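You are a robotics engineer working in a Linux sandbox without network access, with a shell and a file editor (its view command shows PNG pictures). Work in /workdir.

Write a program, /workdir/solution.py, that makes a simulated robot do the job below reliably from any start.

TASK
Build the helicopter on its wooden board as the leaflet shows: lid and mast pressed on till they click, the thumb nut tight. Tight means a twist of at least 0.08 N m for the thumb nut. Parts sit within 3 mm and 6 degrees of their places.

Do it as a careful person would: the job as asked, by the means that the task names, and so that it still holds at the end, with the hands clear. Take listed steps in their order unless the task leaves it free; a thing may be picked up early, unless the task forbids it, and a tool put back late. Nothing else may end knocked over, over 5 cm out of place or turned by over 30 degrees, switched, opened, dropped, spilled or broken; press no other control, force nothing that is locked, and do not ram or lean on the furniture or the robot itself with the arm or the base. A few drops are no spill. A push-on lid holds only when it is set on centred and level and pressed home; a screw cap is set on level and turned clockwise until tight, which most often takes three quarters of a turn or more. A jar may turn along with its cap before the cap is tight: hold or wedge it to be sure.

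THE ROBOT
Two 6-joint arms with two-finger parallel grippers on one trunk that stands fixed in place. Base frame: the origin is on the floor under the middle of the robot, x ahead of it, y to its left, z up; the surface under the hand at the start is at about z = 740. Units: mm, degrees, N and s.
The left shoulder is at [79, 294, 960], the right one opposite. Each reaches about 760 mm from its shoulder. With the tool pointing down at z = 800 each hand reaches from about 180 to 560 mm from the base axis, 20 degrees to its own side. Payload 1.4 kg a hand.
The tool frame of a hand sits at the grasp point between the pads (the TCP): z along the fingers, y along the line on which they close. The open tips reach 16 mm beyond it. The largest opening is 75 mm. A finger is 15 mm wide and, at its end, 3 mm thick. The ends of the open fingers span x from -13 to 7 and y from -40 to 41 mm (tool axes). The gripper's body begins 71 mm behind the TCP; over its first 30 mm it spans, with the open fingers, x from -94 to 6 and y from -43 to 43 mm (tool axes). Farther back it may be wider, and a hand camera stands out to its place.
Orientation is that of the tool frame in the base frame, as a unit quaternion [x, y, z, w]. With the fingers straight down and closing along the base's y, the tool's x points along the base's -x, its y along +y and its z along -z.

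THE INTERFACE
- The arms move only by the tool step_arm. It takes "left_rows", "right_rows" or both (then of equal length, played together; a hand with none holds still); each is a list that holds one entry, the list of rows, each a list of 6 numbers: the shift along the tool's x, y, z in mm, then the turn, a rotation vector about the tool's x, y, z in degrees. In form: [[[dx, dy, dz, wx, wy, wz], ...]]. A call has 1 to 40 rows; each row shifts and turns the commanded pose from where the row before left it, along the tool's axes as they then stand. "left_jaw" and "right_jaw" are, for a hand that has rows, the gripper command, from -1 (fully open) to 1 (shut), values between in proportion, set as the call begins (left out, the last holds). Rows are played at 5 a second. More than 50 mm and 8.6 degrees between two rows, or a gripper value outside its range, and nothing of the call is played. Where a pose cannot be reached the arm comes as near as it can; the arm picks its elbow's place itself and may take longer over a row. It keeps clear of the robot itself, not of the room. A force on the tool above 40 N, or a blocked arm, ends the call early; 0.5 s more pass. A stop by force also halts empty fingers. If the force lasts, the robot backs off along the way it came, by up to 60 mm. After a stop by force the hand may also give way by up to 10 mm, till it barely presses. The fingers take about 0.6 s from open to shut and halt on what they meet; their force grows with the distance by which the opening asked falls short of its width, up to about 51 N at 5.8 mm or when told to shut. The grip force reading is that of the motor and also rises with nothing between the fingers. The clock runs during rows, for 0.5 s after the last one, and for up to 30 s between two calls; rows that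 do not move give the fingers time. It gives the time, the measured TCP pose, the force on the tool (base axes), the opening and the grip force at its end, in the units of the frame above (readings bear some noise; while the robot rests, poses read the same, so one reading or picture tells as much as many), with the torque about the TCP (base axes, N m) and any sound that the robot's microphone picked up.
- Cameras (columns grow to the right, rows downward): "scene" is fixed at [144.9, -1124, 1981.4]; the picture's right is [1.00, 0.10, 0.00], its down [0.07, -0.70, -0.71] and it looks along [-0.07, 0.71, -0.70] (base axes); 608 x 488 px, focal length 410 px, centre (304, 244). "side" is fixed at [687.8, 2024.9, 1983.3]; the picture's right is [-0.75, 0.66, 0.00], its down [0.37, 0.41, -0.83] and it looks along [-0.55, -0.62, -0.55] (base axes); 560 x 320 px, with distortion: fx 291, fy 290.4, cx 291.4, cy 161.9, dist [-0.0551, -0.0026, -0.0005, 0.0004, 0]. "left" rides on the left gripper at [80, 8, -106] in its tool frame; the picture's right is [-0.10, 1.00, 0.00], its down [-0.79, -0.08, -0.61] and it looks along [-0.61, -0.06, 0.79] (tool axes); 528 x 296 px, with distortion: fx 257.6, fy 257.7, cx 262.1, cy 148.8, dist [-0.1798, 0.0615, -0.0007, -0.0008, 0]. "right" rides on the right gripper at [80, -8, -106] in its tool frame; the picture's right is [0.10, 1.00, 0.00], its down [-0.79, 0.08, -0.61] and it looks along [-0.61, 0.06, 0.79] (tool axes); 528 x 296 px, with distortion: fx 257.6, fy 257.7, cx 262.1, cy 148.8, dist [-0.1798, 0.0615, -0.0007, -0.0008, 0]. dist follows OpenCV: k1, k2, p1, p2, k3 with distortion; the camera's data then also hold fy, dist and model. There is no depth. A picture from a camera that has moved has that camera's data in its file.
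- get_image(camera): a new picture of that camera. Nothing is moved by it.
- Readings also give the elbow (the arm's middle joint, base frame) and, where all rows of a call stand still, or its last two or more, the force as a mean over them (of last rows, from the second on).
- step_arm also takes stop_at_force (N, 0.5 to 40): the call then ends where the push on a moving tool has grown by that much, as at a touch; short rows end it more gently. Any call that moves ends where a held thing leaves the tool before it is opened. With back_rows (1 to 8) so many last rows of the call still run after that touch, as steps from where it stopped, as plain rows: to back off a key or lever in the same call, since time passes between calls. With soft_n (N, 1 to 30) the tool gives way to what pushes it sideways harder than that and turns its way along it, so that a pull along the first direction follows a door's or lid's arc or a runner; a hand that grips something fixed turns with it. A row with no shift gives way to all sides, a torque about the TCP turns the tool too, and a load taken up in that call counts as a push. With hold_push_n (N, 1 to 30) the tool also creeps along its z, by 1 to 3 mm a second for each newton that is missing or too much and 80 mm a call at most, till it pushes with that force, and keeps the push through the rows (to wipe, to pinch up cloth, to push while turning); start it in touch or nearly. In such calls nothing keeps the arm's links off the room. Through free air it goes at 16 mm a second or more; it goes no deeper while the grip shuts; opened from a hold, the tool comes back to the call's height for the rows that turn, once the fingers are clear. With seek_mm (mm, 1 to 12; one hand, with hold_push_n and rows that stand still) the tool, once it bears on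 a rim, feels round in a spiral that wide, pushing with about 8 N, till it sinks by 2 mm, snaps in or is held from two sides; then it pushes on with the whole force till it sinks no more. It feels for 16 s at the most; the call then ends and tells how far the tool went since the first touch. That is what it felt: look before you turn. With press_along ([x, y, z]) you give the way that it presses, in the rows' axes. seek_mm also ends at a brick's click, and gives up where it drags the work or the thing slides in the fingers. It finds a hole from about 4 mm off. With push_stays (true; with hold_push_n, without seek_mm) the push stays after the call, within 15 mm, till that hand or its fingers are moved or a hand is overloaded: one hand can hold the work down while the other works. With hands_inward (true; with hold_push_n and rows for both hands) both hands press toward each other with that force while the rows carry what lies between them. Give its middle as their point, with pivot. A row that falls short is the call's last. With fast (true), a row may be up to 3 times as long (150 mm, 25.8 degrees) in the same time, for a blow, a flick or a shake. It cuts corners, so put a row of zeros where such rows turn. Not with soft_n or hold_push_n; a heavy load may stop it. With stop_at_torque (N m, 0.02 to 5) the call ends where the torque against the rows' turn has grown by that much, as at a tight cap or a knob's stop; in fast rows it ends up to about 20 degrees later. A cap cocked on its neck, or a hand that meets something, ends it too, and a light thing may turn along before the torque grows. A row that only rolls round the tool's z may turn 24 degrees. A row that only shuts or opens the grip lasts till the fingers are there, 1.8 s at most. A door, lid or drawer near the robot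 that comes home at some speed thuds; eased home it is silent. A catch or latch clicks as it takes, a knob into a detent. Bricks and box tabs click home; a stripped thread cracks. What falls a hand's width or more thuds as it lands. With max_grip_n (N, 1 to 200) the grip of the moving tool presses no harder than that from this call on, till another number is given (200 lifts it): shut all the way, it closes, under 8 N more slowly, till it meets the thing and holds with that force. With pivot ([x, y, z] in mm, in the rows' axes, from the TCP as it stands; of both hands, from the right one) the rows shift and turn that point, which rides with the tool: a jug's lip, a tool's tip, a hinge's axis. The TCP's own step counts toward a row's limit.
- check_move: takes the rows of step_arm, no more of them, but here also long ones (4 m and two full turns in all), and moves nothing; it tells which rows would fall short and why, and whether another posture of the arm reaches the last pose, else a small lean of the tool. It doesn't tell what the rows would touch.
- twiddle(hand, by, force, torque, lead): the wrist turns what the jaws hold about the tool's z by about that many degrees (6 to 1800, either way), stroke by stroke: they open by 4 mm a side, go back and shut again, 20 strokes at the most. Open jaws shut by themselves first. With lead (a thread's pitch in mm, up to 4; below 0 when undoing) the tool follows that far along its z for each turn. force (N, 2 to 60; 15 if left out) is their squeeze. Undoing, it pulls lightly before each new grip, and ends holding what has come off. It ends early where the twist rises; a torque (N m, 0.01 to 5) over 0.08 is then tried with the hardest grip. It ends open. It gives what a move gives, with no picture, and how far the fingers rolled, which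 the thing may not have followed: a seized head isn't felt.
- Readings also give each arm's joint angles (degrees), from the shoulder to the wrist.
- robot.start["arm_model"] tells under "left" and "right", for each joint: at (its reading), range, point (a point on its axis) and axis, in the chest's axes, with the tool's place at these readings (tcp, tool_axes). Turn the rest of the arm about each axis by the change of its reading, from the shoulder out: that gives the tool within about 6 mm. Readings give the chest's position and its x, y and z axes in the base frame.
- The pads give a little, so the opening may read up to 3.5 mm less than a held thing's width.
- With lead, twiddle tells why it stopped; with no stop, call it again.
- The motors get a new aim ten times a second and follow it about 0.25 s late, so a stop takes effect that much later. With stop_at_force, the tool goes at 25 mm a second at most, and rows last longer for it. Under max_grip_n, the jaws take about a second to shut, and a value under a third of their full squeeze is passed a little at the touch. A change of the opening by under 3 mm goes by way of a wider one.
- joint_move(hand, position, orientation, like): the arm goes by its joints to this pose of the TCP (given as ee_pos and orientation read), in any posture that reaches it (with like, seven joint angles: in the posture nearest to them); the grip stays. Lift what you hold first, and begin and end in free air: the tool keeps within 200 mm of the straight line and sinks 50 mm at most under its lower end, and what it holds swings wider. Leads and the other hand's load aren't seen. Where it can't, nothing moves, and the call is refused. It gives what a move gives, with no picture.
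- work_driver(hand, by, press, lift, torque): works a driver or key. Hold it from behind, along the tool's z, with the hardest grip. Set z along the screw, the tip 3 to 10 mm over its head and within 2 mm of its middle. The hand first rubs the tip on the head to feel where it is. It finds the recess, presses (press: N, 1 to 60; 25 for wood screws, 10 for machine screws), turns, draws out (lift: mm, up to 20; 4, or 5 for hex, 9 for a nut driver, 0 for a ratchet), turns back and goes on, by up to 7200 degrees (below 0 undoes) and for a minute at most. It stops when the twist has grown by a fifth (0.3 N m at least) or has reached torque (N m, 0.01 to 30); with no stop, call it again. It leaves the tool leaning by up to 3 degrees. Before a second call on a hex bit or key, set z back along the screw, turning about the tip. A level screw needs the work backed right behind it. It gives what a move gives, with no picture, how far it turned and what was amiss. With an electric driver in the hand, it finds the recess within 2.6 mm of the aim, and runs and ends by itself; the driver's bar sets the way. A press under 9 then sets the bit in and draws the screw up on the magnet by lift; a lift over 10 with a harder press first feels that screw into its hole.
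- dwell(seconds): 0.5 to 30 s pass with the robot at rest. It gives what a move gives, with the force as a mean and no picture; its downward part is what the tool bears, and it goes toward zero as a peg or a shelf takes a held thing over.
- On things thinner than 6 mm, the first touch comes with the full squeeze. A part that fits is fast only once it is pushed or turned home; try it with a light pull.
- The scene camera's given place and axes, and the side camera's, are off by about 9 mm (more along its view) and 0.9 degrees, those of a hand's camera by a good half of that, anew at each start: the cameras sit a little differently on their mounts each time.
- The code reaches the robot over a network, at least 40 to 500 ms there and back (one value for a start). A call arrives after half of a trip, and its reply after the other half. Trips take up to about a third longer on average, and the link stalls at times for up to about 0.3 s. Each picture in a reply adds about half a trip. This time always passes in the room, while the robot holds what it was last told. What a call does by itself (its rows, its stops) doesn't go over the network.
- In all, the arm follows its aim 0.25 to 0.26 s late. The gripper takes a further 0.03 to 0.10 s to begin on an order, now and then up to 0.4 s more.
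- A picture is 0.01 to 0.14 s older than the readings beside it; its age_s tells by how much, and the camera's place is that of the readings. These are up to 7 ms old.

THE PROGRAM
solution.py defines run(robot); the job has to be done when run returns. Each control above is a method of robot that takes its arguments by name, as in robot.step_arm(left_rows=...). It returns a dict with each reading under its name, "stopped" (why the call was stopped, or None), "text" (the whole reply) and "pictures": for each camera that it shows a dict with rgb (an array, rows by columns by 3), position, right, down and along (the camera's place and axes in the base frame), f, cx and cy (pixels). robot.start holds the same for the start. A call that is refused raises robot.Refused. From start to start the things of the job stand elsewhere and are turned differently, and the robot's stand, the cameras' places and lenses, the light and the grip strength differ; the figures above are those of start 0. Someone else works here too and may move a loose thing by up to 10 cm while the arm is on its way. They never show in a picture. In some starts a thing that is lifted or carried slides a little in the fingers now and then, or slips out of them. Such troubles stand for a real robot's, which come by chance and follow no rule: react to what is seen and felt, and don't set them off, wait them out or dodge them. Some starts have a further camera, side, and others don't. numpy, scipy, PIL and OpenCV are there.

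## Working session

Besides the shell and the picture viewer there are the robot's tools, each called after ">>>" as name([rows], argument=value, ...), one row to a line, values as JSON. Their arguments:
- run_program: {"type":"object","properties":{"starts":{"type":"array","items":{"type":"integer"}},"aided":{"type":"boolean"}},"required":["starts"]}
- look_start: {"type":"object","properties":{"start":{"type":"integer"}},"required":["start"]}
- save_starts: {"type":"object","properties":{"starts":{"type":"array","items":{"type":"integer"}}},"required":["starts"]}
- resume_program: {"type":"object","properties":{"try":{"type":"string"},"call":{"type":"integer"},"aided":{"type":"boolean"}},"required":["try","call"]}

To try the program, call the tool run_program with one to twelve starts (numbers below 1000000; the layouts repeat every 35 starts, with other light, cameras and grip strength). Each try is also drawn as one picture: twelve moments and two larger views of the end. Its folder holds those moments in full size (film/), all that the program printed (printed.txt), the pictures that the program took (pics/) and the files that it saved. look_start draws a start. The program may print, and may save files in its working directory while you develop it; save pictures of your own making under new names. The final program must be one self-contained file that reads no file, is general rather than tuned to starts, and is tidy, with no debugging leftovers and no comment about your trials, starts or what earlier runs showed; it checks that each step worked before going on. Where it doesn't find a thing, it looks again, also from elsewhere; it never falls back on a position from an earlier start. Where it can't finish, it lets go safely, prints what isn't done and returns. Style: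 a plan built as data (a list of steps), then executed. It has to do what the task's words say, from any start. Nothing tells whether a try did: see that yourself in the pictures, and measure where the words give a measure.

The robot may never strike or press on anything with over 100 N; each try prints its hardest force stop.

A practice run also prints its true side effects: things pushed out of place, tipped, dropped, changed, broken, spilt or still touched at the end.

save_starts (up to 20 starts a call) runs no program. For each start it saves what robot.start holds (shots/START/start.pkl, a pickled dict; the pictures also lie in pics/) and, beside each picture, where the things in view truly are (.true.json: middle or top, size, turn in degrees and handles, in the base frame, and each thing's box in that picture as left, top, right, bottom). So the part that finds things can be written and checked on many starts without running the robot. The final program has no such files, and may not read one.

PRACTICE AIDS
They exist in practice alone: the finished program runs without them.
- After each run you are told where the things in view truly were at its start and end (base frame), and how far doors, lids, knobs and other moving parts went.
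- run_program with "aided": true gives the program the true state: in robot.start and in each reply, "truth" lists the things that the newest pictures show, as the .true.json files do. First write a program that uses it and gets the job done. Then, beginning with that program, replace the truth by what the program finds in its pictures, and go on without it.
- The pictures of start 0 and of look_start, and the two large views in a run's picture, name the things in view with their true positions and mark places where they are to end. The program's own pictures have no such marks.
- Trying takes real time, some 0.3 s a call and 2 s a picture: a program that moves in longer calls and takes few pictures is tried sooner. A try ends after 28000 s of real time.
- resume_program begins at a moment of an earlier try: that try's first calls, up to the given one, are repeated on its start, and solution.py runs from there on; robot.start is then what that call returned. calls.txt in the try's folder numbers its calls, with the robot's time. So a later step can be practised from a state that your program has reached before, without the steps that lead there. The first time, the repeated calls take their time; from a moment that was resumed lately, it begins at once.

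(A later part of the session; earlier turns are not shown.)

```bash
cd /workdir && cat src/h_bench.py src/l_main.py
```

```text
# ---------------------------------------------------------------- looking and travelling

INVENTORY = ["board", "holder", "leaflet", "fuselage", "lid", "mast", "red rotor", "blue rotor", "panel", "nut"] + 2 * ["cell", "spacer"] + 4 * ["leg"]
MATCHED, SURPRISING = 0.3, 40.0
REACHING = np.array([1, 1, 1, 0.6, 0.5, 0.4])  # how far each joint swings the hand, compared with the first


class Bench:
    """Both arms and all things."""

    def __init__(self, robot):
        self.room, self.sounds = Room(), collections.Counter()
        self.arms = [Arm(robot, self.room, hand, self.sounds) for hand in ("left", "right")]
        self.things = [Thing(self.room, name) for name in INVENTORY]
        self.board, self.holder, self.leaflet = self.things[:3]
        self.hints = collections.defaultdict(list)
        for leg, y in zip(self.things[-4:], HOLDER_PEGS):
            leg.put(self.holder, flat(0, y, 0), (0.4, 0.4, 0.2, 0.5, 0.3, 1.5))
            leg.known = True

    def named(self, name):
        return [t for t in self.things if t.name == name]

    def other(self, arm):
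        return self.arms[1 - self.arms.index(arm)]

    def latched(self):
        """How many catches have clicked and not popped open again."""
        return self.sounds["snap"] - self.sounds["pop"]

    def holding(self, thing):
        return next((arm for arm in self.arms if arm.load is thing), None)

    def carrier(self, thing):
        """The holder for a leg that hangs on it, else the thing itself."""
        return self.holder if thing.parent is self.holder else thing

    def placed(self):
        return [t for t in self.things if t.known and (t.parent is not self.holder or self.holder.known)]

    def resting(self, *but):
        return [t for t in self.placed() if t not in but and not self.holding(t)]

    def unsure(self, name):
        return [t for t in self.named(name) if t.match < SURE and not t.built and not self.holding(t)]

    def note_spread(self):
        """Notes how far the things spread in x and y, since the table reaches at least that far."""
        feet = np.vstack([apply(t.T, t.shape.corners[t.shape.corners[:, 2] < 6]) for t in self.resting(self.leaflet)])
        self.spread = np.array([feet.min(0), feet.max(0)])[:, :2]

    def fixtures(self, *but):
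        return [(t.shape, t.T) for t in self.resting(*but)]

    def robot_screens(self, arm, T, opening):
        return [(*body, 1.5) for body in gripper(T, opening)[:1] + self.other(arm).bodies()[:5]] + [(BEAM, np.eye(4), 12)]

    def screens(self, arm, thing, T, opening):
        """All that may hide a thing from the camera of an arm whose tool is at T."""
        return self.robot_screens(arm, T, opening) + [(t.shape, t.T, 0.3) for t in self.placed() if t not in (thing, self.leaflet)]

    def fit(self, arm, thing):
        """Fits a thing in the arm's last picture and takes it in if it matches. None tells that too little of it shows."""
        view, expected = arm.view, thing.T
        view.T = arm.camera.T
        leeway = carry(pose(-thing.shape.middle)) * (0.8, 0.8, 0.8, 0.3, 0.3, 0.5)
        fit = Fit(view, thing.shape, expected, thing.doubt(arm.camera) + leeway @ leeway.T, self.screens(arm, thing, arm.tool.T, arm.opening))
        if fit.seen < 18:
            return None
        if fit.match < MATCHED or fit.surprise > SURPRISING:
            thing.match = 0.0
            return False
        thing.take_in(arm.camera, fit)
        return True

    def study(self, arm, *wanted):
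        """Fits the things in the arm's last picture, the best known first. Tells for each wanted one whether it is there."""
        near = [t for t in self.placed() if t is not self.leaflet
                and (t in wanted or norm(t.T[:3, 3] - arm.view.T[:3, 3]) < 400 + t.shape.radius)]
        found = {t: self.fit(arm, t) for t in sorted(near, key=lambda t: np.trace(t.doubt(self.room)) / t.shape.radius ** 2)}
        return [found.get(t) for t in wanted]

    def look(self, arm, *wanted):
        arm.picture()
        return self.study(arm, *wanted)

    def learn_mount(self, arm):
        """Finds the open fingers in a picture, which tells how the arm's camera sits."""
        arm.picture()
        for _ in range(2):
            arm.view.T = arm.camera.T
            expected = arm.tool.T
            fit = Fit(arm.view, jaws(round(arm.opening)), expected, arm.tool.doubt(arm.camera))
            if fit.match > MATCHED:
                arm.tool.observe(arm.camera, inv(arm.view.T) @ expected, fit.info, fit.pull)
                return

    def path(self, arm, T, opening, spare=18.0):
        """Joint readings by way of which the arm gets to a tool pose with room to spare, or None."""
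        obstacles = self.fixtures() + self.other(arm).bodies()
        load = [(arm.load.shape, arm.load.local)] if arm.load else []
        ends, rng = np.array([arm.q, arm.tool.readings_for(T)]), np.random.default_rng(0)
        if not arm.chain.margin(ends[1]) > 0:
            return None
        rooms = np.array([arm.room_at(arm.tool.at(q), opening, obstacles, load) for q in ends])
        if rooms[1] < 0.5:
            return None

        def free(q):
            needed = min(spare, *(rooms - 1 + np.abs(q - ends).max(1) * spare / 26))
            return needed < 0 or arm.room_at(arm.tool.at(q), opening, obstacles, load, needed) >= needed

        def clear(A, B):
            shares = np.linspace(0, 1, int(np.abs((B - A) * REACHING).max() * 6 / spare) + 3)[1:-1]
            return all(free(A + s * (B - A)) for s in rng.permutation(shares))

        stops = [arm.tool.readings_for(arm.home)] + [np.r_[q[0], -15, 85, 75, 90, q[5]] for q in ends]
        for q in ends:
            tool = arm.tool.at(q)
            inward = unit((arm.chain.point[0] - tool[:3, 3]) * (1, 1, 0))
            stops += [arm.tool.roughly_for(shifted(tool, up * UP + pull * inward)) for up in (35, 90, 170) for pull in (-50, 0, 50, 120)]
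            stops += [arm.tool.roughly_for(backed(tool, d)) for d in (50, 120)]
        shares = np.clip(rng.uniform(-0.5, 1.5, (60, 6)), 0, 1)
        stops += list(ends[0] + shares * (ends[1] - ends[0]) + rng.normal((0, -10, -10, 0, 0, 0), 12, (60, 6)))
        stops = np.vstack([ends, *(q for q in stops if arm.chain.margin(q) > 4)])
        lengths, good = np.linalg.norm((stops[:, None] - stops) * REACHING, axis=2) + 8, {(0, 0), (1, 1)}
        for _ in range(400):
            before, route = dijkstra(lengths, indices=0, return_predecessors=True)[1], [1]
            while route[0] > 0:
                route.insert(0, before[route[0]])
            if route[0] < 0:
                break
            for a, b in [*zip(route, route), *zip(route, route[1:])]:
                if (a, b) in good or (free(stops[a]) if a == b else clear(stops[a], stops[b])):
                    good.add((a, b))
                else:
                    lengths[slice(None) if a == b else a, b] = np.inf
                    break
            else:
                return list(stops[route[1:]])
        return None

    def travel(self, arm, T, opening=None):
        """Takes the tool to a pose through free air; the other arm makes way if it has to."""
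        width = arm.opening if opening is None else opening
        path = self.path(arm, T, width)
        if path is None and not self.other(arm).load and T is not arm.home:
            self.park(self.other(arm))
            path = self.path(arm, T, width)
        path = path or self.path(arm, T, width, 8.0)
        if path is None:
            raise Trouble(f"the {arm.hand} arm finds no free way")
        self.follow(arm, path, opening)

    def follow(self, arm, path, opening):
        """Goes along a path. The jaws move on the way, or at its end if they have no room where it begins."""
        cramped = opening is not None and arm.room_at(arm.tool.T, max(opening, arm.opening), self.fixtures(), reach=4) < 4
        arm.steer(path, 0.7 if arm.load else 1.0, rest=2, opening=None if cramped else opening)
        if cramped:
            arm.jaws(opening)

    def make_way(self, arm, T):
        """Parks an empty arm if it is close to where the other one is to go."""
        other = self.other(arm)
        if not arm.load and clearance(arm.bodies(), gripper(T, WIDEST) + other.links(other.tool.readings_for(T)), 45) < 45:
            self.park(arm)

    def park(self, arm):
        if norm(gap(arm.tool.T, arm.home)) > 30:
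            self.travel(arm, arm.home)

    def watch(self, arm, point, subjects, across, keep_off, distances=(185, 225, 275, 340), rises=(12, 22, 34, 48, 62)):
        """Takes an empty hand to where its camera shows the subjects well, looking at a point from across a direction."""
        view, cameras, costs = copy.copy(arm.view), [], []
        for distance, heading, rise, roll in itertools.product(distances, range(0, 360, 15), rises, (-35, 0, 35)):
            sight = turn((0, 0, heading)) @ turn((0, rise, 0)) @ X
            level = unit(np.cross(UP, sight))
            R = np.c_[level, np.cross(sight, level), sight] @ turn((0, 0, roll)) @ turn((-12, 0, 0))
            cameras.append(pose(point - distance * sight, R))
            costs.append(distance / 90 + 3 * (unit(sight[:2]) @ unit(across[:2])) ** 2 + abs(rise - np.median(rises) + 6) / 30 + abs(roll) / 150)
        tools = np.array(cameras) @ inv(arm.camera.local)
        costs = costs + 0.5 * arm.strain(tools)
        obstacles, best = self.fixtures() + self.other(arm).bodies() + keep_off, []
        for k in np.argsort(costs):
            if costs[k] > min(best, default=(20,))[0]:
                break
            if arm.room_at(tools[k], WIDEST, obstacles, reach=30) >= 25:
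                view.T = cameras[k]
                shown = [len(Edges(view, t.shape, t.T, self.screens(arm, t, tools[k], WIDEST), 150).P) for t in subjects]
                best.append((costs[k] + sum(60 / (n + 5) for n in shown), k))
        for _, k in sorted(best)[:4]:
            path = self.path(arm, tools[k], WIDEST)
            if path:
                self.follow(arm, path, WIDEST)
                return True
        return False


# ---------------------------------------------------------------- the plan

# A part goes to the pose `at` in the frame of its base. It first touches `depth` mm above that, and may slide the last `drop` mm.
# Held up on a rim, it is felt in within `seek` mm. It is pressed on till `clicks` catches hold in all.
Step = collections.namedtuple("Step", "part base at depth drop seek clicks", defaults=(None, None, 0, 0, 0, 0))

ASSEMBLY = [
    Step("fuselage", "board", flat(0, 0, CRADLE_FLOOR, 90), 8, seek=3),
    *(Step("cell", "fuselage", flat(x, 0, 4), 40, 20, seek=3) for x in (11.8, -11.8)),
    Step("lid", "fuselage", flat(0, 0, 38), 15, clicks=1),
    *(Step("leg", "lid", flat(0, 0, 0, yaw) @ flat(PEG_RADIUS, 0, -60), 12, 6, seek=3) for yaw in (-45, -135, 45, 135)),
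    Step("mast", "lid", flat(0, 0, 22, -90), 14, clicks=2),
    Step("red rotor", "mast", flat(0, 0, 32, -75), 92, 30),
    Step("spacer", "mast", flat(0, 0, 48), 76, 30),
    Step("blue rotor", "mast", flat(0, 0, 64, 35), 60, 30),
    Step("spacer", "mast", flat(0, 0, 80), 44, 25),
    Step("panel", "mast", flat(0, 0, 96), 28, 12),
    Step("nut", "mast", flat(0, 0, 120), 4),
]
PLAN = [
    (survey, Step("kit")),
    *((lay_out, step) for step in ASSEMBLY[-4:]),
    *((attach, step) for step in ASSEMBLY),
    (tighten, Step("nut", "mast", flat(0, 0, 112.6), clicks=2)),
]


def carry_out(bench, action, step):
    troubles = 0
    for _ in range(16):
        try:
            if action(bench, step):
                return True
        except Trouble as trouble:
            print(f"Trouble: {trouble}.")
            troubles += 1
            if troubles > 4:
                break
    return False


def clear_hands(bench):
    for arm in bench.arms:
        try:
            withdraw(bench, arm)
        except Trouble as trouble:
            print(f"Trouble: {trouble}.")


def run(robot):
    bench = Bench(robot)
    for number, (action, step) in enumerate(PLAN):
        if not carry_out(bench, action, step):
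            clear_hands(bench)
            if action is not lay_out:
                print("Not done:", ", ".join(f"{action.__name__} the {step.part}" for action, step in PLAN[number:]))
                return
    clear_hands(bench)
    print("The helicopter is built." if bench.latched() >= step.clicks else "Not done: the lid or the mast has not clicked home.")
```

```bash
cd /workdir && cat src/i_route.py
```

```text
# ---------------------------------------------------------------- choosing grasps

APPROACH, HOVER = 45.0, 22.0  # how far from a grasp, and from a first touch, travel ends
TIGHT, DRAG_OPENING = 1.6, 50

# How an arm holds a thing: the tool's pose on it, the width there, the axis in the tool about which it may roll,
# and whether that is firm enough for fitting; then by how much it is turned in its place, and how far it is let slide.
Hold = collections.namedtuple("Hold", "cost arm grasp width spindle firm spin drop", defaults=(0, 0))


def crowding(room):
    return np.inf if room < TIGHT else (max(7 - room, 0) / 4) ** 2


def cheapest(bounds, extra, tries=400):
    """The index with the least bound plus extra cost, and that sum; the extra is worked out only where it can matter."""
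    best = np.inf, None
    for flat_index in np.argsort(bounds, axis=None)[:tries]:
        index = np.unravel_index(flat_index, bounds.shape)
        if bounds[index] >= best[0] - 0.25:
            break
        best = min(best, (bounds[index] + extra(*index), index), key=lambda pair: pair[0])
    return best


class Options:
    """What each grasp of one arm on a thing costs, at the places where the thing is or may be."""

    def __init__(self, bench, arm, thing, step, goal, afresh=False, coming=()):
        self.arm, self.thing, self.step, self.kind = arm, thing, step, thing.kind
        self.fixtures, self.goals = bench.fixtures(thing) + list(coming), np.array([goal] if thing.guided else thing.kind.twins(goal))
        self.tower = [(shape, T) for shape, T in self.fixtures if T[2, 3] > TABLE + 95 and not thing.guided]
        self.giver = None if afresh else bench.holding(thing)
        if self.giver is arm:
            self.grasps, self.width, self.spindle, self.firm = (np.array([v]) for v in (inv(thing.local), *arm.hold[3:6]))
            self.cost, self.taking = np.zeros((2, 1))
        else:
            kind = thing.kind
            self.grasps, self.width, self.spindle, self.firm, self.cost = kind.grasps, kind.width, kind.spindle, kind.firm, kind.cost
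            self.taking = self.strain(thing.T, 0 if self.giver or thing.guided else thing.lift) + arm.shunning(thing.T @ self.grasps)
        costs = [self.strain(T, step.depth + HOVER) + self.lean(T) + arm.shunning(T @ self.grasps) for T in self.goals]
        self.fitting = np.where(self.firm, costs, np.inf)
        for name in ("take_room", "fit_room", "takers", "fitters"):
            setattr(self, name, functools.lru_cache(None)(getattr(self, name)))

    def lean(self, T):
        return (1 + (T @ self.grasps)[:, 2, 2]) * 3

    def strain(self, T, lift, which=slice(None)):
        """The strain of the grasps with the thing at a pose or a stack of them, on the way in, and lifted."""
        tools = T[..., None, :, :] @ self.grasps[which]
        cost = self.arm.strain(tools)
        good = np.isfinite(cost)
        others = [tools[good] @ pose(-APPROACH * UP), pose(lift * UP) @ tools[good]]
        cost[good] = np.max([cost[good], *(0.5 * self.arm.strain(other) for other in others)], axis=0)
        return cost

    def own_room(self, g):
        return 0.0 if self.giver is self.arm else self.kind.grasp_room(g)

    def way_room(self, T, g, slack, obstacles):
        room = 7.0
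        for d in (0, 15, APPROACH):
            if room >= TIGHT:
                room = self.arm.room_at(backed(T @ self.grasps[g], d), self.width[g] + slack, obstacles, reach=room)
        return room

    def take_room(self, g):
        if self.giver is self.arm or self.own_room(g):
            return self.own_room(g)
        if self.giver:
            return crowding(self.way_room(self.thing.T, g, PICK_SLACK, self.fixtures + self.giver.bodies()[:5]) - 2)
        return self.place_room(self.thing.T, g)

    def place_room(self, T, g):
        """The cost of a grasp at a place away from the board; the arm should pass the mast and the rotors with room to spare."""
        cost, tool, room = crowding(self.way_room(T, g, PICK_SLACK, self.fixtures)), T @ self.grasps[g], 40.0
        if self.tower and np.isfinite(cost):
            for near in (tool, backed(tool, APPROACH), raised(tool, 50), raised(tool, 110)):
                room = clearance(gripper(near, self.width[g]) + self.arm.links(np.nan_to_num(self.arm.tool.roughly_for(near))), self.tower, room)
        return cost + ((40 - room) / 8) ** 2

    def fit_room(self, twin, g):
        """The cost of putting the thing in its place, and from how high above it the jaws let it slide down."""
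        best, T = (np.inf, 0), self.goals[twin]
        entering = raised(T, self.step.depth) @ self.grasps[g]
        if not self.own_room(g) and self.arm.room_at(entering, self.width[g], self.fixtures, reach=2) >= TIGHT:
            for drop in (0, 3, 6, 9, 12, 16, 20, 25, 30):
                if drop <= self.step.drop and drop / 12 < best[0]:
                    best = min(best, (drop / 12 + crowding(self.way_room(raised(T, drop), g, RELEASE_SLACK, self.fixtures)), drop))
        return best

    def hold(self, cost, g, *fitting):
        return Hold(cost, self.arm, self.grasps[g], self.width[g], self.spindle[g], self.firm[g], *fitting)

    def direct(self):
        """The best grasp that serves both for taking the thing and for fitting it."""
        cost, index = cheapest(self.fitting + self.taking + self.cost,
                               lambda twin, g: self.take_room(g) + (self.fit_room(twin, g)[0] if np.isfinite(self.take_room(g)) else 0), 3000)
        return self.hold(cost, index[1], index[0] * (self.kind.period or 15), self.fit_room(*index)[1]) if index else None

    def shortlist(self, bounds, extra, count=24, apart=0.19):
        """These options, some of their best grasps that differ well from each other, and the costs of those."""
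        chosen, wanted = {}, np.isfinite(bounds)
        for g in np.argsort(bounds):
            if wanted[g] and len(chosen) < count and np.isfinite(extra(g)):
                chosen[g] = bounds[g] + extra(g)
                wanted &= np.abs((self.grasps - self.grasps[g])[:, :3] * (1, 1, 1, 0.02)).max((1, 2)) > apart
        return self, np.array(list(chosen), int), np.array(list(chosen.values()))

    def takers(self):
        return self.shortlist(self.taking + self.cost, self.take_room, *(() if self.kind.stands else (80, 0.33)))

    def fitters(self):
        return self.shortlist(self.fitting.min(0) + self.cost, lambda g: self.fit_room(self.fitting[:, g].argmin(), g)[0])

    def carriers(self):
        """Grasps from which the thing can be passed on."""
        mixed = np.random.default_rng(0).random(len(self.cost))
        askew = np.abs(self.spindle[:, 2]) if not self.kind.stands else 0
        return self.shortlist(np.where(askew < 0.6, self.cost / 4 + mixed, np.inf), self.own_room, 48, 0.45)


def table_places(bench, thing, coming=()):
    """Free places on the table, within the spread of the things as they stood at first."""
    corner, cell = np.array([-100.0, -1000.0]), 4.0
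    free = np.ones((500, 350), np.uint8)
    for shape, T in bench.fixtures(thing) + list(coming):
        cv2.fillConvexPoly(free, cv2.convexHull(((apply(T, shape.corners)[:, :2] - corner) / cell).astype(np.int32)), 0)
    room = cell * cv2.distanceTransform(free, cv2.DIST_L2, 5)
    (x0, y0), (x1, y1) = np.clip(bench.spread + [[22], [-22]], (215, -560), (560, 560))
    places = np.array([flat(x, y, TABLE, yaw) @ rest for x in np.arange(x0, x1, 30) for y in np.arange(y0, y1, 35)
                       for yaw in range(0, 360, 20) for rest in thing.kind.rests])
    outline = np.c_[thing.shape.skin[::8], np.ones(len(thing.shape.skin[::8]))]
    u, v = ((places[:, :2] @ outline.T - corner[:, None]) / cell).astype(int).transpose(1, 0, 2)
    return places[room[v, u].min(1) > 28]


def resting_place(bench, arm):
    """A place on the table where an arm can lay its load down."""
    places, fixtures = table_places(bench, arm.load), bench.fixtures()
    tools, opening = places @ inv(arm.load.local), arm.hold.width + PICK_SLACK
    _, index = cheapest(arm.strain(tools) + arm.strain(tools @ pose(-APPROACH * UP)) + tools[:, 2, 2],
                        lambda k: crowding(min(arm.room_at(backed(tools[k], d), opening, fixtures) for d in (0, APPROACH))), 3000)
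    if index is None:
        raise Trouble(f"there is no place to lay the {arm.load.name} down")
    return places[index]


def air_places():
    turns = Rotation.random(250, random_state=0).as_matrix()
    return np.array([pose((x, y, z), R) @ pose((-45, 0, -60)) for x, y, z in ((270, 0, 930), (330, 0, 1000), (250, 0, 1040)) for R in turns])


@functools.lru_cache(None)
def hands_apart(grasp, width, other_grasp, other_width):
    """The room between two hands on one thing, also while one of them comes or goes."""
    A, B = (np.frombuffer(g).reshape(4, 4) for g in (grasp, other_grasp))
    room = 20.0
    for a, b in ((0, 0), (0, 25), (25, 0)):
        if room > 12:
            room = clearance(gripper(backed(A, a), width + PICK_SLACK), gripper(backed(B, b), other_width + PICK_SLACK), room)
    return room


def relay_bounds(givers, takers, places):
    """The least cost for each place, each grasp of a first shortlist and each of a second."""
    (first, a, a_cost), (second, b, b_cost) = givers, takers
    lift = 25 * first.kind.stands
    bounds = (first.strain(places, lift, a) + a_cost)[:, :, None] + (second.strain(places, lift, b) + b_cost)[:, None] + 4
    if not first.kind.stands:
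        for i, j in np.argwhere(np.isfinite(bounds).any(0)):
            room = hands_apart(first.grasps[a[i]].tobytes(), first.width[a[i]], second.grasps[b[j]].tobytes(), second.width[b[j]])
            bounds[:, i, j] += crowding(room - 13)
    return bounds


def relay(givers, takers, places):
    """From two shortlists: the best grasp of a first arm, a place to bring the thing to, and the grasp that takes it on there."""
    (first, a, _), (second, b, _) = givers, takers

    @functools.lru_cache(None)
    def room(options, place, g):
        return options.place_room(places[place], g)

    def extra(place, i, j):
        cost = room(first, place, a[i]) + room(second, place, b[j])
        if np.isfinite(cost) and not first.kind.stands:
            tool = places[place] @ first.grasps[a[i]]
            giver = gripper(tool, first.width[a[i]]) + first.arm.links(first.arm.tool.roughly_for(tool))
            cost += crowding(second.way_room(places[place], b[j], PICK_SLACK, giver) - 5)
        return cost

    cost, index = cheapest(relay_bounds(givers, takers, places), extra, 3000)
    return index and (first.hold(cost, a[index[1]]), places[index[0]], second.hold(cost, b[index[2]]))


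def leading_to(options, takers, places):
    """A shortlist of grasps from which one of another shortlist can take over."""
    _, grasps, costs = options.carriers()
    costs = relay_bounds((options, grasps, costs), takers, places).min((0, 2), initial=np.inf)
    best = np.argsort(costs)[:min(14, np.isfinite(costs).sum())]
    return options, grasps[best], costs[best]


def next_move(bench, thing, step, goal, coming=()):
    """The grasp with which the thing goes on; unless it goes straight to its goal, also where and how it is taken over.
    The coming bodies are those that will have been built up before it goes there. No grasp tells that it is out of reach."""
    options = [Options(bench, arm, thing, step, goal) for arm in bench.arms]
    giver, stands = bench.holding(thing), thing.kind.stands
    if thing.parent is bench.room and stands and not any(len(o.takers()[1]) for o in options):
        return None, None, None
    afresh = {o: Options(bench, o.arm, thing, step, goal, True, coming) if o.arm is giver or coming else o for o in options}
    direct = [(afresh[o] if coming else o).direct() for o in options if not (giver and (coming or stands and giver is not o.arm))]
    moves = [(hold._replace(cost=hold.cost - 4 * (hold.arm is giver)), None, None) for hold in direct if hold]
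    if min((hold.cost for hold, *_ in moves), default=np.inf) > 8 + 20 * thing.relays and not thing.guided:
        places = table_places(bench, thing, coming) if stands else air_places()
        pairs = [(a, b) for a in options for b in options if giver in (None, a.arm) and (stands or a is not b)]
        onward = {o: afresh[o].fitters() for o in options}
        for _ in range(3):
            moves += filter(None, [relay(a.takers(), onward[b], places) for a, b in pairs])
            if moves:
                break
            onward = {a: afresh[a].carriers() if stands else leading_to(afresh[a], onward[b], places) for a, b in (options, options[::-1])}
    if not moves:
        raise Trouble(f"no grasp of the {thing.name} is within reach")
    return min(moves, key=lambda move: move[0].cost)


def shy_of(T, distance):
    return raised(backed(T, distance), distance)


def drag_holds(kind):
    """Tool poses on a thing for dragging it, and their costs.
    A ring takes the lowest fingertip in its hole; other things are gripped askew, and turn as the jaws close."""
    if kind.period:
        rows = [(pose(apply(g, PAD) + 2 * UP, turn((0, 0, skew)) @ g[:3, :3] @ turn((0, 0, roll))) @ pose(-PAD), abs(skew) / 6 + abs(roll) / 3)
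                for skew in (-42, -30, -15, 0, 15, 30, 42) for roll in (-12, 0, 12) for g in kind.grasps if g[2, 2] < 0]
    else:
        hole, corners = (kind.shape.corners[:, 2].max() - 1.5) * UP, jaws(DRAG_OPENING).corners
        turns = [turn((0, 0, heading)) @ turn((0, -lean, 0)) @ DOWN @ turn((0, 0, roll))
                 for heading in range(0, 360, 6) for lean in range(30, 81, 4) for roll in (-110, -90, -70, 70, 90, 110)]
        rows = [(pose(hole - R @ corners[(corners @ R[2]).argmin()], R), R[2, 2] + 1) for R in turns]
    return map(np.array, zip(*rows))


def drag_for(bench, thing):
    """The arm, its tool's pose on a thing, and the shifts by which the thing can be dragged nearer to that shoulder."""
    holds, costs = drag_holds(thing.kind)
    tools, fixtures, body = thing.T @ holds, bench.fixtures(thing), [(thing.shape, thing.T)]

    def drag(a, k):
        arm = bench.arms[a]
        if any(arm.room_at(shy_of(tools[k], d), DRAG_OPENING, fixtures + body * bool(d or thing.kind.period), reach=4) < 3 for d in (0, 12, 30)):
            return np.inf, []
        inward, lines = unit((arm.chain.point[0] - thing.T[:3, 3]) * (1, 1, 0)), []
        for veer in (0, -30, 30, -60, 60):
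            shifts = list(itertools.takewhile(lambda shift: arm.room_at(shifted(tools[k], shift), DRAG_OPENING, fixtures, reach=4) >= 3
                                              and clearance([(thing.shape, shifted(thing.T, shift))], fixtures) > 8,
                                              [distance * turn((0, 0, veer)) @ inward for distance in range(0, 61, 6)]))
            if len(shifts) > 4:
                lines.append(((60 - shifts[-1] @ inward) / 10, shifts))
        return min(lines, key=lambda line: line[0], default=(np.inf, []))

    _, index = cheapest(np.array([arm.strain(tools) + arm.shunning(tools) + costs for arm in bench.arms]), lambda a, k: drag(a, k)[0], 3000)
    if index is None:
        raise Trouble(f"the {thing.name} is out of reach")
    return bench.arms[index[0]], holds[index[1]], drag(*index)[1]
```

```bash
cd /workdir && cat src/k_skills.py
```

```text
# ---------------------------------------------------------------- handling parts


def check_grip(arm):
    """Makes sure that the jaws still hold their load."""
    if not -4.5 < arm.opening - arm.hold.width < 2.5:
        thing, arm.load = arm.load, None
        thing.ride(thing.room)
        thing.known, thing.guided, thing.match = False, False, 0.0
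        raise Trouble(f"the {thing.name} is not in the jaws, which stand at {arm.opening:.1f} mm")


def look_at_load(bench, arm, *watchers, roll=1.2):
    """Finds how the load sits in the jaws; it may have slid."""
    thing = arm.load
    check_grip(arm)
    pad = inv(thing.local) @ pose(PAD)
    spindle = pad[:3, 3], pad[:3, :3] @ arm.hold.spindle
    thing.loosen((0.3, 0.05, 0.3, 0.2, 0.5, 0.2), pad)
    thing.unroll(roll * (thing.kind.period > 0), *spindle)
    found = [bench.look(eye, thing)[0] for eye in (arm, *watchers)]
    if False in found:
        thing.loosen((3, 0.2, 3, 2, 8, 2), pad)
        thing.unroll(10 * (thing.kind.period > 0), *spindle)
        found = [bench.fit(eye, thing) for eye in (arm, *watchers)]
    return True in found


def grasp(bench, hold, thing):
    """Closes the jaws on a thing, looking at it on the way."""
    arm, giver, planned = hold.arm, bench.holding(thing), thing.T
    bench.make_way(bench.other(arm), thing.T @ hold.grasp)
    bench.travel(arm, backed(thing.T @ hold.grasp, APPROACH), hold.width + PICK_SLACK)
    for distance in (18, 6):
        if giver:
            look_at_load(bench, giver)
        found, = bench.look(arm, thing)
        if found is False or norm(thing.T[:3, 3] - planned[:3, 3]) > 25:
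            arm.glide(backed(arm.tool.T, 30 * (distance < 18)))
            thing.match = bench.carrier(thing).match = 0.0
            raise Trouble(f"the {thing.name} is not where it was")
        arm.glide(backed(thing.T @ hold.grasp, distance))
    arm.settle(thing.T @ hold.grasp)
    arm.jaws(0)
    if not -4.5 < arm.opening - hold.width < 2.5:
        width = arm.opening
        arm.jaws(hold.width + PICK_SLACK)
        arm.glide(backed(arm.tool.T, APPROACH))
        thing.match = bench.carrier(thing).match = 0.0
        raise Trouble(f"the jaws missed the {thing.name} and stood at {width:.1f} mm")
    pad = hold.grasp @ pose(PAD)
    thing.ride(arm.tool)
    thing.loosen((0.7, 1.5, 0.7, 1.5, 1.5, 1.5), pad)
    thing.pin(arm.tool, inv(hold.grasp), (3, 0.25, 3, 1, 4, 1), pad)
    arm.load, arm.hold = thing, hold


def take(bench, hold, thing):
    """Takes a thing from where it rests, or from the other hand."""
    arm, giver, on_peg = hold.arm, bench.holding(thing), thing.parent is bench.holder
    with arm.trying(thing.T @ hold.grasp):
        grasp(bench, hold, thing)
        if giver:
            let_go(giver, PICK_SLACK)
        elif on_peg:
            draw_off(bench, arm)
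        elif not thing.guided:
            arm.glide(raised(arm.tool.T, thing.lift), 5)
        look_at_load(bench, arm, roll=5)


def draw_off(bench, arm):
    """Draws a leg off its peg. If the holder comes along, it is set down again and let go."""
    leg, holder, start = arm.load, bench.holder, arm.tool.T
    on_holder = inv(holder.T) @ leg.T
    arm.wiggle(start, 20)
    for _ in range(2):
        holder.loosen((0.7, 0.7, 0, 0, 0, 0.5))
        if bench.look(arm, holder)[0] is not False and arm.tool.T[2, 3] - start[2, 3] > 14:
            arm.glide(raised(start, leg.lift), 5)
            return
        arm.wiggle(raised(start, 20), 0.1, 4)
    arm.glide(start, 3, learn=0)
    let_go(arm, PICK_SLACK)
    leg.put(holder, on_holder, (0.4, 0.4, 0.3, 0.5, 0.5, 1.5))
    holder.loosen((5, 5, 0, 0, 0, 4))
    bench.look(arm, holder)
    raise Trouble("the leg did not come off its peg")


def let_go(arm, slack):
    """Opens the jaws and draws them back."""
    thing, arm.load = arm.load, None
    if thing.parent is arm.tool:
        thing.ride(thing.room)
    arm.jaws(arm.hold.width + slack)
    arm.glide(backed(arm.tool.T, APPROACH), 6)


def set_down(bench, arm, T):
    """Puts the load on the table."""
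    thing = arm.load
    bench.travel(arm, raised(T, 25) @ inv(thing.local))
    look_at_load(bench, arm)
    arm.glide(raised(T, 6) @ inv(thing.local))
    arm.glide(raised(T, -1.5) @ inv(thing.local), 3, learn=0)
    lain = pose((*thing.T[:2, 3], T[2, 3]), turn((0, 0, yaw_of(thing.T @ inv(T)))) @ T[:3, :3])
    let_go(arm, PICK_SLACK)
    thing.lies_at(lain, 2.5, 4)
    bench.look(arm, thing)


def withdraw(bench, arm):
    """Lays down what the arm still holds, and parks it."""
    if arm.load and arm.load.guided:
        let_go(arm, RELEASE_SLACK)
    elif arm.load:
        set_down(bench, arm, resting_place(bench, arm))
    bench.park(arm)


def draw_in(bench, thing):
    """Drags a thing that no grasp reaches toward a shoulder."""
    arm, hold, shifts = drag_for(bench, thing)
    with arm.trying(thing.T @ hold):
        bench.make_way(bench.other(arm), thing.T @ hold)
        bench.travel(arm, shy_of(thing.T @ hold, 30), DRAG_OPENING)
        for distance in (12, 4, 0):
            if bench.look(arm, thing)[0] is False:
                arm.glide(shy_of(thing.T @ hold, 30))
                raise Trouble(f"the {thing.name} is not where it was")
            arm.glide(shy_of(thing.T @ hold, distance), 5, learn=0.6 * (distance > 0))
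        if thing.kind.period:
            arm.jaws(0)
            arm.glide(shifted(arm.tool.T, shifts[-1]), 4, learn=0)
            arm.jaws(DRAG_OPENING)
        else:
            arm.bear_down(7, *(shifted(thing.T @ hold, shift) for shift in [shifts[0], shifts[0], *shifts]))
        arm.glide(raised(arm.tool.T, 12), 4, learn=0)
        arm.glide(shy_of(arm.tool.T, 25))
    skew = wrap(np.degrees(np.arctan2(hold[1, 1], hold[0, 1])), 90)
    thing.lies_at(shifted(thing.T, shifts[-1]) @ flat(0, 0, 0, skew), 10, 20)
    thing.match = 0.0


def press(bench, arm, clicks, seat):
    """Pushes straight down, the harder bit by bit, until so many catches hold. The seat gives the tool's pose at the touch."""
    for force in range(4, 33, 4):
        if bench.latched() < clicks:
            arm.bear_down(force, seat())
    arm.bear_down(0, seat())
    arm.tool.read(arm.q, 2.0)


class Fitting:
    """The putting of an arm's load into its place."""

    def __init__(self, bench, hold, step, base):
        self.bench, self.arm, self.thing, self.drop = bench, hold.arm, hold.arm.load, hold.drop
        self.step, self.base, self.end = step, base, hold.drop or -2
        self.watchers, self.aside = [], np.zeros(3)
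        self.thing.rename(flat(0, 0, 0, -hold.spin))

    def tool_at(self, height):
        return shifted(self.base.T @ self.step.at, self.aside + height * self.base.T[:3, 2]) @ inv(self.thing.local)

    def miss(self):
        """How far the part is from its place: shift and turn in the place's axes, taken at its socket."""
        socket = pose(self.thing.kind.socket * UP)
        miss = gap(shifted(self.base.T @ self.step.at, self.aside) @ socket, self.thing.T @ socket)
        return miss * np.r_[np.ones(5), self.thing.kind.period > 0]

    def go(self, height, stride=3.0, **options):
        self.arm.glide(self.tool_at(height), stride, **options)

    def look(self):
        look_at_load(self.bench, self.arm, *self.watchers)

    def approach(self):
        """Brings the part over its place, and the other hand's camera to the side of it."""
        bench, arm, depth = self.bench, self.arm, self.step.depth
        bench.travel(arm, self.tool_at(depth + HOVER))
        self.look()
        watcher, joint = bench.other(arm), apply(self.base.T @ self.step.at, (0, 0, depth + self.thing.kind.socket))
        sweep = [body for T in (self.tool_at(depth), self.tool_at(self.drop), backed(self.tool_at(self.drop), APPROACH))
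                 for body in gripper(T, WIDEST) + arm.links(arm.tool.readings_for(T))]
        if not watcher.load and bench.watch(watcher, joint, [self.base, self.thing], joint - arm.camera.T[:3, 3], sweep):
            self.watchers = [watcher]
            bench.look(watcher, self.base, self.thing)

    def align(self):
        """Centres the part just above its first touch. The last steps all lead down, which keeps the joints' play on one side."""
        depth = self.step.depth
        for above in (13, 8, 4.5):
            self.go(depth + above, 4)
            if above < 10:
                self.look()
        for tolerance in (0.7, 0.8, 1.0, 1.2, 1.5):
            self.go(depth + 2)
            if norm(self.miss()[:2]) < tolerance:
                break
            self.go(depth + 9, 8, learn=0)
            self.go(depth + 5, learn=0.3)

    def lower(self):
        """Lowers the part in short steps, to the end height or until it is held up. Tells the height it got to."""
        arm, height, free = self.arm, self.step.depth + 2, self.arm.force[2]
        while height > self.end:
            entering = height > self.step.depth - 7
            heights = np.linspace(height, max(self.end, height - (2 if entering else 9)), 2 if entering else 4)[1:]
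            arm.play([arm.tool.readings_for(self.tool_at(h)) for h in heights], learn=0)
            height = heights[-1]
            lag = self.miss()[2] - height
            if lag > 4.5 or (lag > 2 and arm.force[2] - free > 4.5):
                break
        return self.miss()[2]

    def feel(self, height):
        """Feels for the guide with the part standing on its rim. Tells the height it got to."""
        self.go(height + 1.5, learn=0)
        self.arm.seek(self.step.seek)
        self.arm.tool.read(self.arm.q, 2.0)
        return self.miss()[2]

    def work_down(self, height):
        """Sways the part down its guide for as long as it yields. Tells the height it got to."""
        while self.end + 5 < height < self.step.depth - 4:
            self.arm.wiggle(self.tool_at(height - 2), max(self.end + 2 - height, -12))
            before, height = height, self.miss()[2]
            if height > before - 3:
                break
        return height

    def enter(self):
        """Gets the part into its guide and down to where it is let go. Where it is held up, it is tried a little aside."""
        depth = self.step.depth
        rim = depth - min(3.5, depth / 2)
        for aside in ((0, 0), (0, 0), (1.1, 0), (-0.55, 1), (-0.55, -1)):
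            self.aside = np.r_[aside, 0.0]
            self.align()
            height = self.lower()
            if self.step.seek and height > rim:
                height = self.feel(height)
            height = self.work_down(height)
            if height < min(rim, max(self.end + 5, self.step.drop + 4)):
                self.look()
                if norm(self.miss()[:2]) < 4 and self.miss()[2] < depth - min(2, depth / 3):
                    self.aside = np.zeros(3)
                    return
            print(f"The {self.thing.name} was held up {height:.1f} mm above its place.")
            if height < depth - 2:
                self.arm.wiggle(self.tool_at(height), depth + 3 - height)
            self.go(depth + 17, 5)
            self.arm.tool.read(self.arm.q, 2.0)
        self.go(depth + HOVER)
        raise Trouble(f"the {self.thing.name} does not go in")

    def touch_up(self):
        """Turns a part that is already in its guide the right way, and brings it down."""
        height = max(self.miss()[2], self.drop)
        for _ in range(2):
            self.go(height, learn=0)
            self.look()
        self.work_down(height)
        self.go(self.end, learn=0)

    def seated(self, leeway):
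        """Looks whether the part, let go, sits in its place. None tells that it is not seen there."""
        thing, limit = self.thing, 1.0 if self.thing.fittings < 3 else 1.25
        thing.put(self.base, self.step.at, leeway * np.array([0.7, 0.7, 3 + self.drop / 2, 1.5, 1.5, 3 * thing.kind.shows_turn]))
        if True not in [self.bench.look(eye, thing)[0] for eye in (self.arm, *self.watchers)]:
            return None
        miss = self.miss()
        return norm(miss[:3]) < 2.6 * limit and norm(miss[3:5]) < 4 * limit and (abs(miss[5]) < 4 * limit or self.base.name != "mast")

    def confirm(self):
        """Makes sure that the part sits in its place, if need be by a look from elsewhere, and that its catch holds."""
        bench, arm, thing, step = self.bench, self.arm, self.thing, self.step
        thing.fittings += 1
        seated = self.seated(1)
        if not seated and bench.watch(arm, apply(thing.T, thing.shape.middle), [thing], arm.view.T[:3, 2], []):
            seated = self.seated(3)
        if seated is None:
            thing.guided, thing.match = False, 0.0
            with contextlib.suppress(Trouble):
                find(bench, thing)
            seated = thing.parent is self.base
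            print(f"The {thing.name} does not show in its place, " + ("nor elsewhere." if seated else "but on the table."))
        miss = self.miss()
        thing.guided = norm(miss[:2]) < 4 and miss[2] < step.depth - 2 and norm(miss[3:5]) < 12
        if not seated:
            raise Trouble(f"the {thing.name} does not sit in its place")
        if bench.latched() < step.clicks and thing.fittings < 3:
            raise Trouble(f"the {thing.name} has not clicked")
        thing.pin(self.base, step.at, (0.6, 0.6, 0.4, 0.5, 0.5, 10))
        thing.built = True

    def run(self):
        if self.thing.guided:
            self.touch_up()
        else:
            self.approach()
            self.enter()
            self.thing.guided = True
            if self.miss()[2] < self.drop - 3:
                self.go(self.drop, learn=0)
        if self.step.clicks:
            press(self.bench, self.arm, self.step.clicks, lambda: self.tool_at(max(self.miss()[2] - 1, 0)))
        let_go(self.arm, RELEASE_SLACK)
        self.confirm()


class Screwing:
    """The turning of the nut on the mast. The hand leans toward its shoulder and swings round the mast, stroke by stroke."""
    OPENING, TWIST = 40.0, 0.13

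    def __init__(self, bench, step):
        self.bench, self.step, self.nut, self.mast = bench, step, bench.named(step.part)[0], bench.named(step.base)[0]
        _, self.arm, self.lean, self.headings = min((self.longest_stroke(arm, lean) for arm in bench.arms for lean in range(0, 55, 9)),
                                                    key=lambda stroke: stroke[0])
        if len(self.headings) < 5:
            raise Trouble("the nut cannot be reached for turning")

    def tool_at(self, heading, lean, sink=0.0):
        return flat(*apply(self.nut.T, (0, 0, 9 - sink)), heading) @ pose(R=turn((0, -lean, 0)) @ DOWN) @ pose(-PAD)

    def longest_stroke(self, arm, lean):
        """A cost, and the headings in clockwise order, of an arm's best stroke at a lean."""
        headings, fixtures = np.arange(180, -180, -4), self.bench.fixtures(self.nut)
        tools = np.array([self.tool_at(heading, lean) for heading in headings])
        margins = np.min([arm.chain.margin(arm.tool.roughly_for(tools @ pose(-d * UP))) + d / 10 for d in (0, APPROACH)], axis=0)
        free = [margin > 9 and arm.room_at(T, self.OPENING, fixtures, reach=3) > 1.5 for margin, T in zip(margins, tools)]
        stroke = max((list(run) for good, run in itertools.groupby(range(len(free)), free.__getitem__) if good), key=len, default=[])
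        while len(stroke) > 29:
            stroke.pop(0 if margins[stroke[0]] < margins[stroke[-1]] else -1)
        return lean / 6 - len(stroke) + 3 * np.sum(arm.shunning(tools[stroke[:1]])), arm, lean, headings[stroke]

    def swing(self, headings, sink=0.0, **options):
        return self.arm.play([self.arm.tool.readings_for(self.tool_at(h, self.lean, sink)) for h in headings], **options)

    def look(self):
        """Tells how far the nut has yet to go down."""
        for leeway in ((0.15, 0.15, 0.6, 0.1, 0.1, 0), (3, 3, 3, 2, 2, 0)):
            self.nut.loosen(leeway)
            if self.bench.look(self.arm, self.nut)[0]:
                return (inv(self.mast.T @ self.step.at) @ self.nut.T)[2, 3]
        raise Trouble("the nut is not on the mast")

    def grip(self, force):
        self.arm.settle(self.tool_at(self.headings[0], self.lean), 1.0)
        self.arm.play([], 0, rest=7, learn=0, max_grip_n=force)
        if not -4.5 < self.arm.opening - 28 < 2.5:
            raise Trouble(f"the jaws missed the nut and stood at {self.arm.opening:.1f} mm")

    def stroke(self, force):
        """Grips the nut, turns it, lets go and swings back. Tells whether it withstood the twist."""
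        arm = self.arm
        self.grip(force)
        stopped = self.swing(self.headings[1:], 0.5, learn=0, stop_at_torque=self.TWIST)
        arm.play([], self.OPENING, rest=3, learn=0)
        heading = yaw_of(arm.tool.T @ inv(self.tool_at(0, self.lean)))
        self.swing([h for h in self.headings[::2][::-1] if h > heading] or self.headings[:1])
        return stopped is not None

    def turn_home(self):
        """Turns the nut until it has withstood the twist three times in a row. A grip that slips there is made firmer."""
        force, stops = 16, 0
        for _ in range(3600 // np.ptp(self.headings) + 6):
            left = self.look()
            stops = stops + 1 if self.stroke(force) else 0
            if stops == 3 and left < 2.5:
                return
            force = min(force + 3 * (left < 0.5 and not stops), 28)
        raise Trouble("the nut does not come tight")

    def run(self):
        bench, arm = self.bench, self.arm
        bench.park(bench.other(arm))
        bench.travel(arm, backed(self.tool_at(self.headings[0], self.lean), APPROACH), self.OPENING)
        try:
            self.look()
            arm.glide(backed(self.tool_at(self.headings[0], self.lean), 8))
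            self.turn_home()
            if bench.latched() < self.step.clicks:
                self.grip(40)
                press(bench, arm, self.step.clicks, lambda: self.tool_at(self.headings[0], self.lean, 1))
        finally:
            arm.jaws(self.OPENING)
            arm.glide(backed(arm.tool.T, APPROACH), 6)


def tighten(bench, step):
    screwing = Screwing(bench, step)
    with screwing.arm.trying(screwing.tool_at(screwing.headings[0], screwing.lean)):
        screwing.run()
    return True


def locate(bench, thing):
    """Makes sure that it is known where a thing lies, and how it is turned."""
    if bench.carrier(thing).match < MATCHED and not bench.holding(thing):
        find(bench, bench.carrier(thing))
    if not thing.oriented:
        orient(bench, thing)


def choose(bench, step, goal):
    """The part for a step: the one in hand, or else the nearest."""
    spare = [t for t in bench.named(step.part) if not t.built]
    thing = min(spare, key=lambda t: (not bench.holding(t), not t.known, norm(t.T[:3, 3] - goal[:3, 3])))
    locate(bench, thing)
    return thing


def prepare(bench, thing, step, goal, coming=()):
    """The grasp that serves both to take a part and to fit it. While there is none, it moves the part a stage on instead."""
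    hold, place, takeover = next_move(bench, thing, step, goal, coming)
    if hold is None:
        return draw_in(bench, thing)
    if place is None:
        return hold
    if hold.arm.load is not thing:
        take(bench, hold, thing)
    thing.relays += 1
    with hold.arm.trying(place @ hold.grasp):
        if thing.kind.stands:
            set_down(bench, hold.arm, place)
        else:
            bench.travel(hold.arm, place @ inv(thing.local))
            take(bench, takeover, thing)


def attach(bench, step):
    """Makes one move toward a step's end: passes the part on, takes it, or fits it. Tells whether the step is done."""
    base, = bench.named(step.base)
    goal = base.T @ step.at
    thing = choose(bench, step, goal)
    hold = prepare(bench, thing, step, goal)
    if hold is None:
        return False
    if hold.arm.load is not thing:
        take(bench, hold, thing)
        if not thing.guided:
            return False
    with hold.arm.trying(goal @ flat(0, 0, 0, hold.spin) @ hold.grasp):
        Fitting(bench, hold, step, base).run()
    return True


def lay_out(bench, step):
    """Moves a part that the rotors would later put out of reach. Tells whether none such is left."""
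    poses, coming = {"board": bench.board.T}, []
    for earlier in [*itertools.takewhile(lambda other: other is not step, ASSEMBLY), step]:
        poses[earlier.part] = poses[earlier.base] @ earlier.at
        coming.append((KINDS[earlier.part].shape, poses[earlier.part]))
    for thing in sorted(bench.named(step.part), key=lambda t: not bench.holding(t)):
        locate(bench, thing)
        if prepare(bench, thing, step, poses[step.part], coming[:-1]) is None:
            return False
    return True
```

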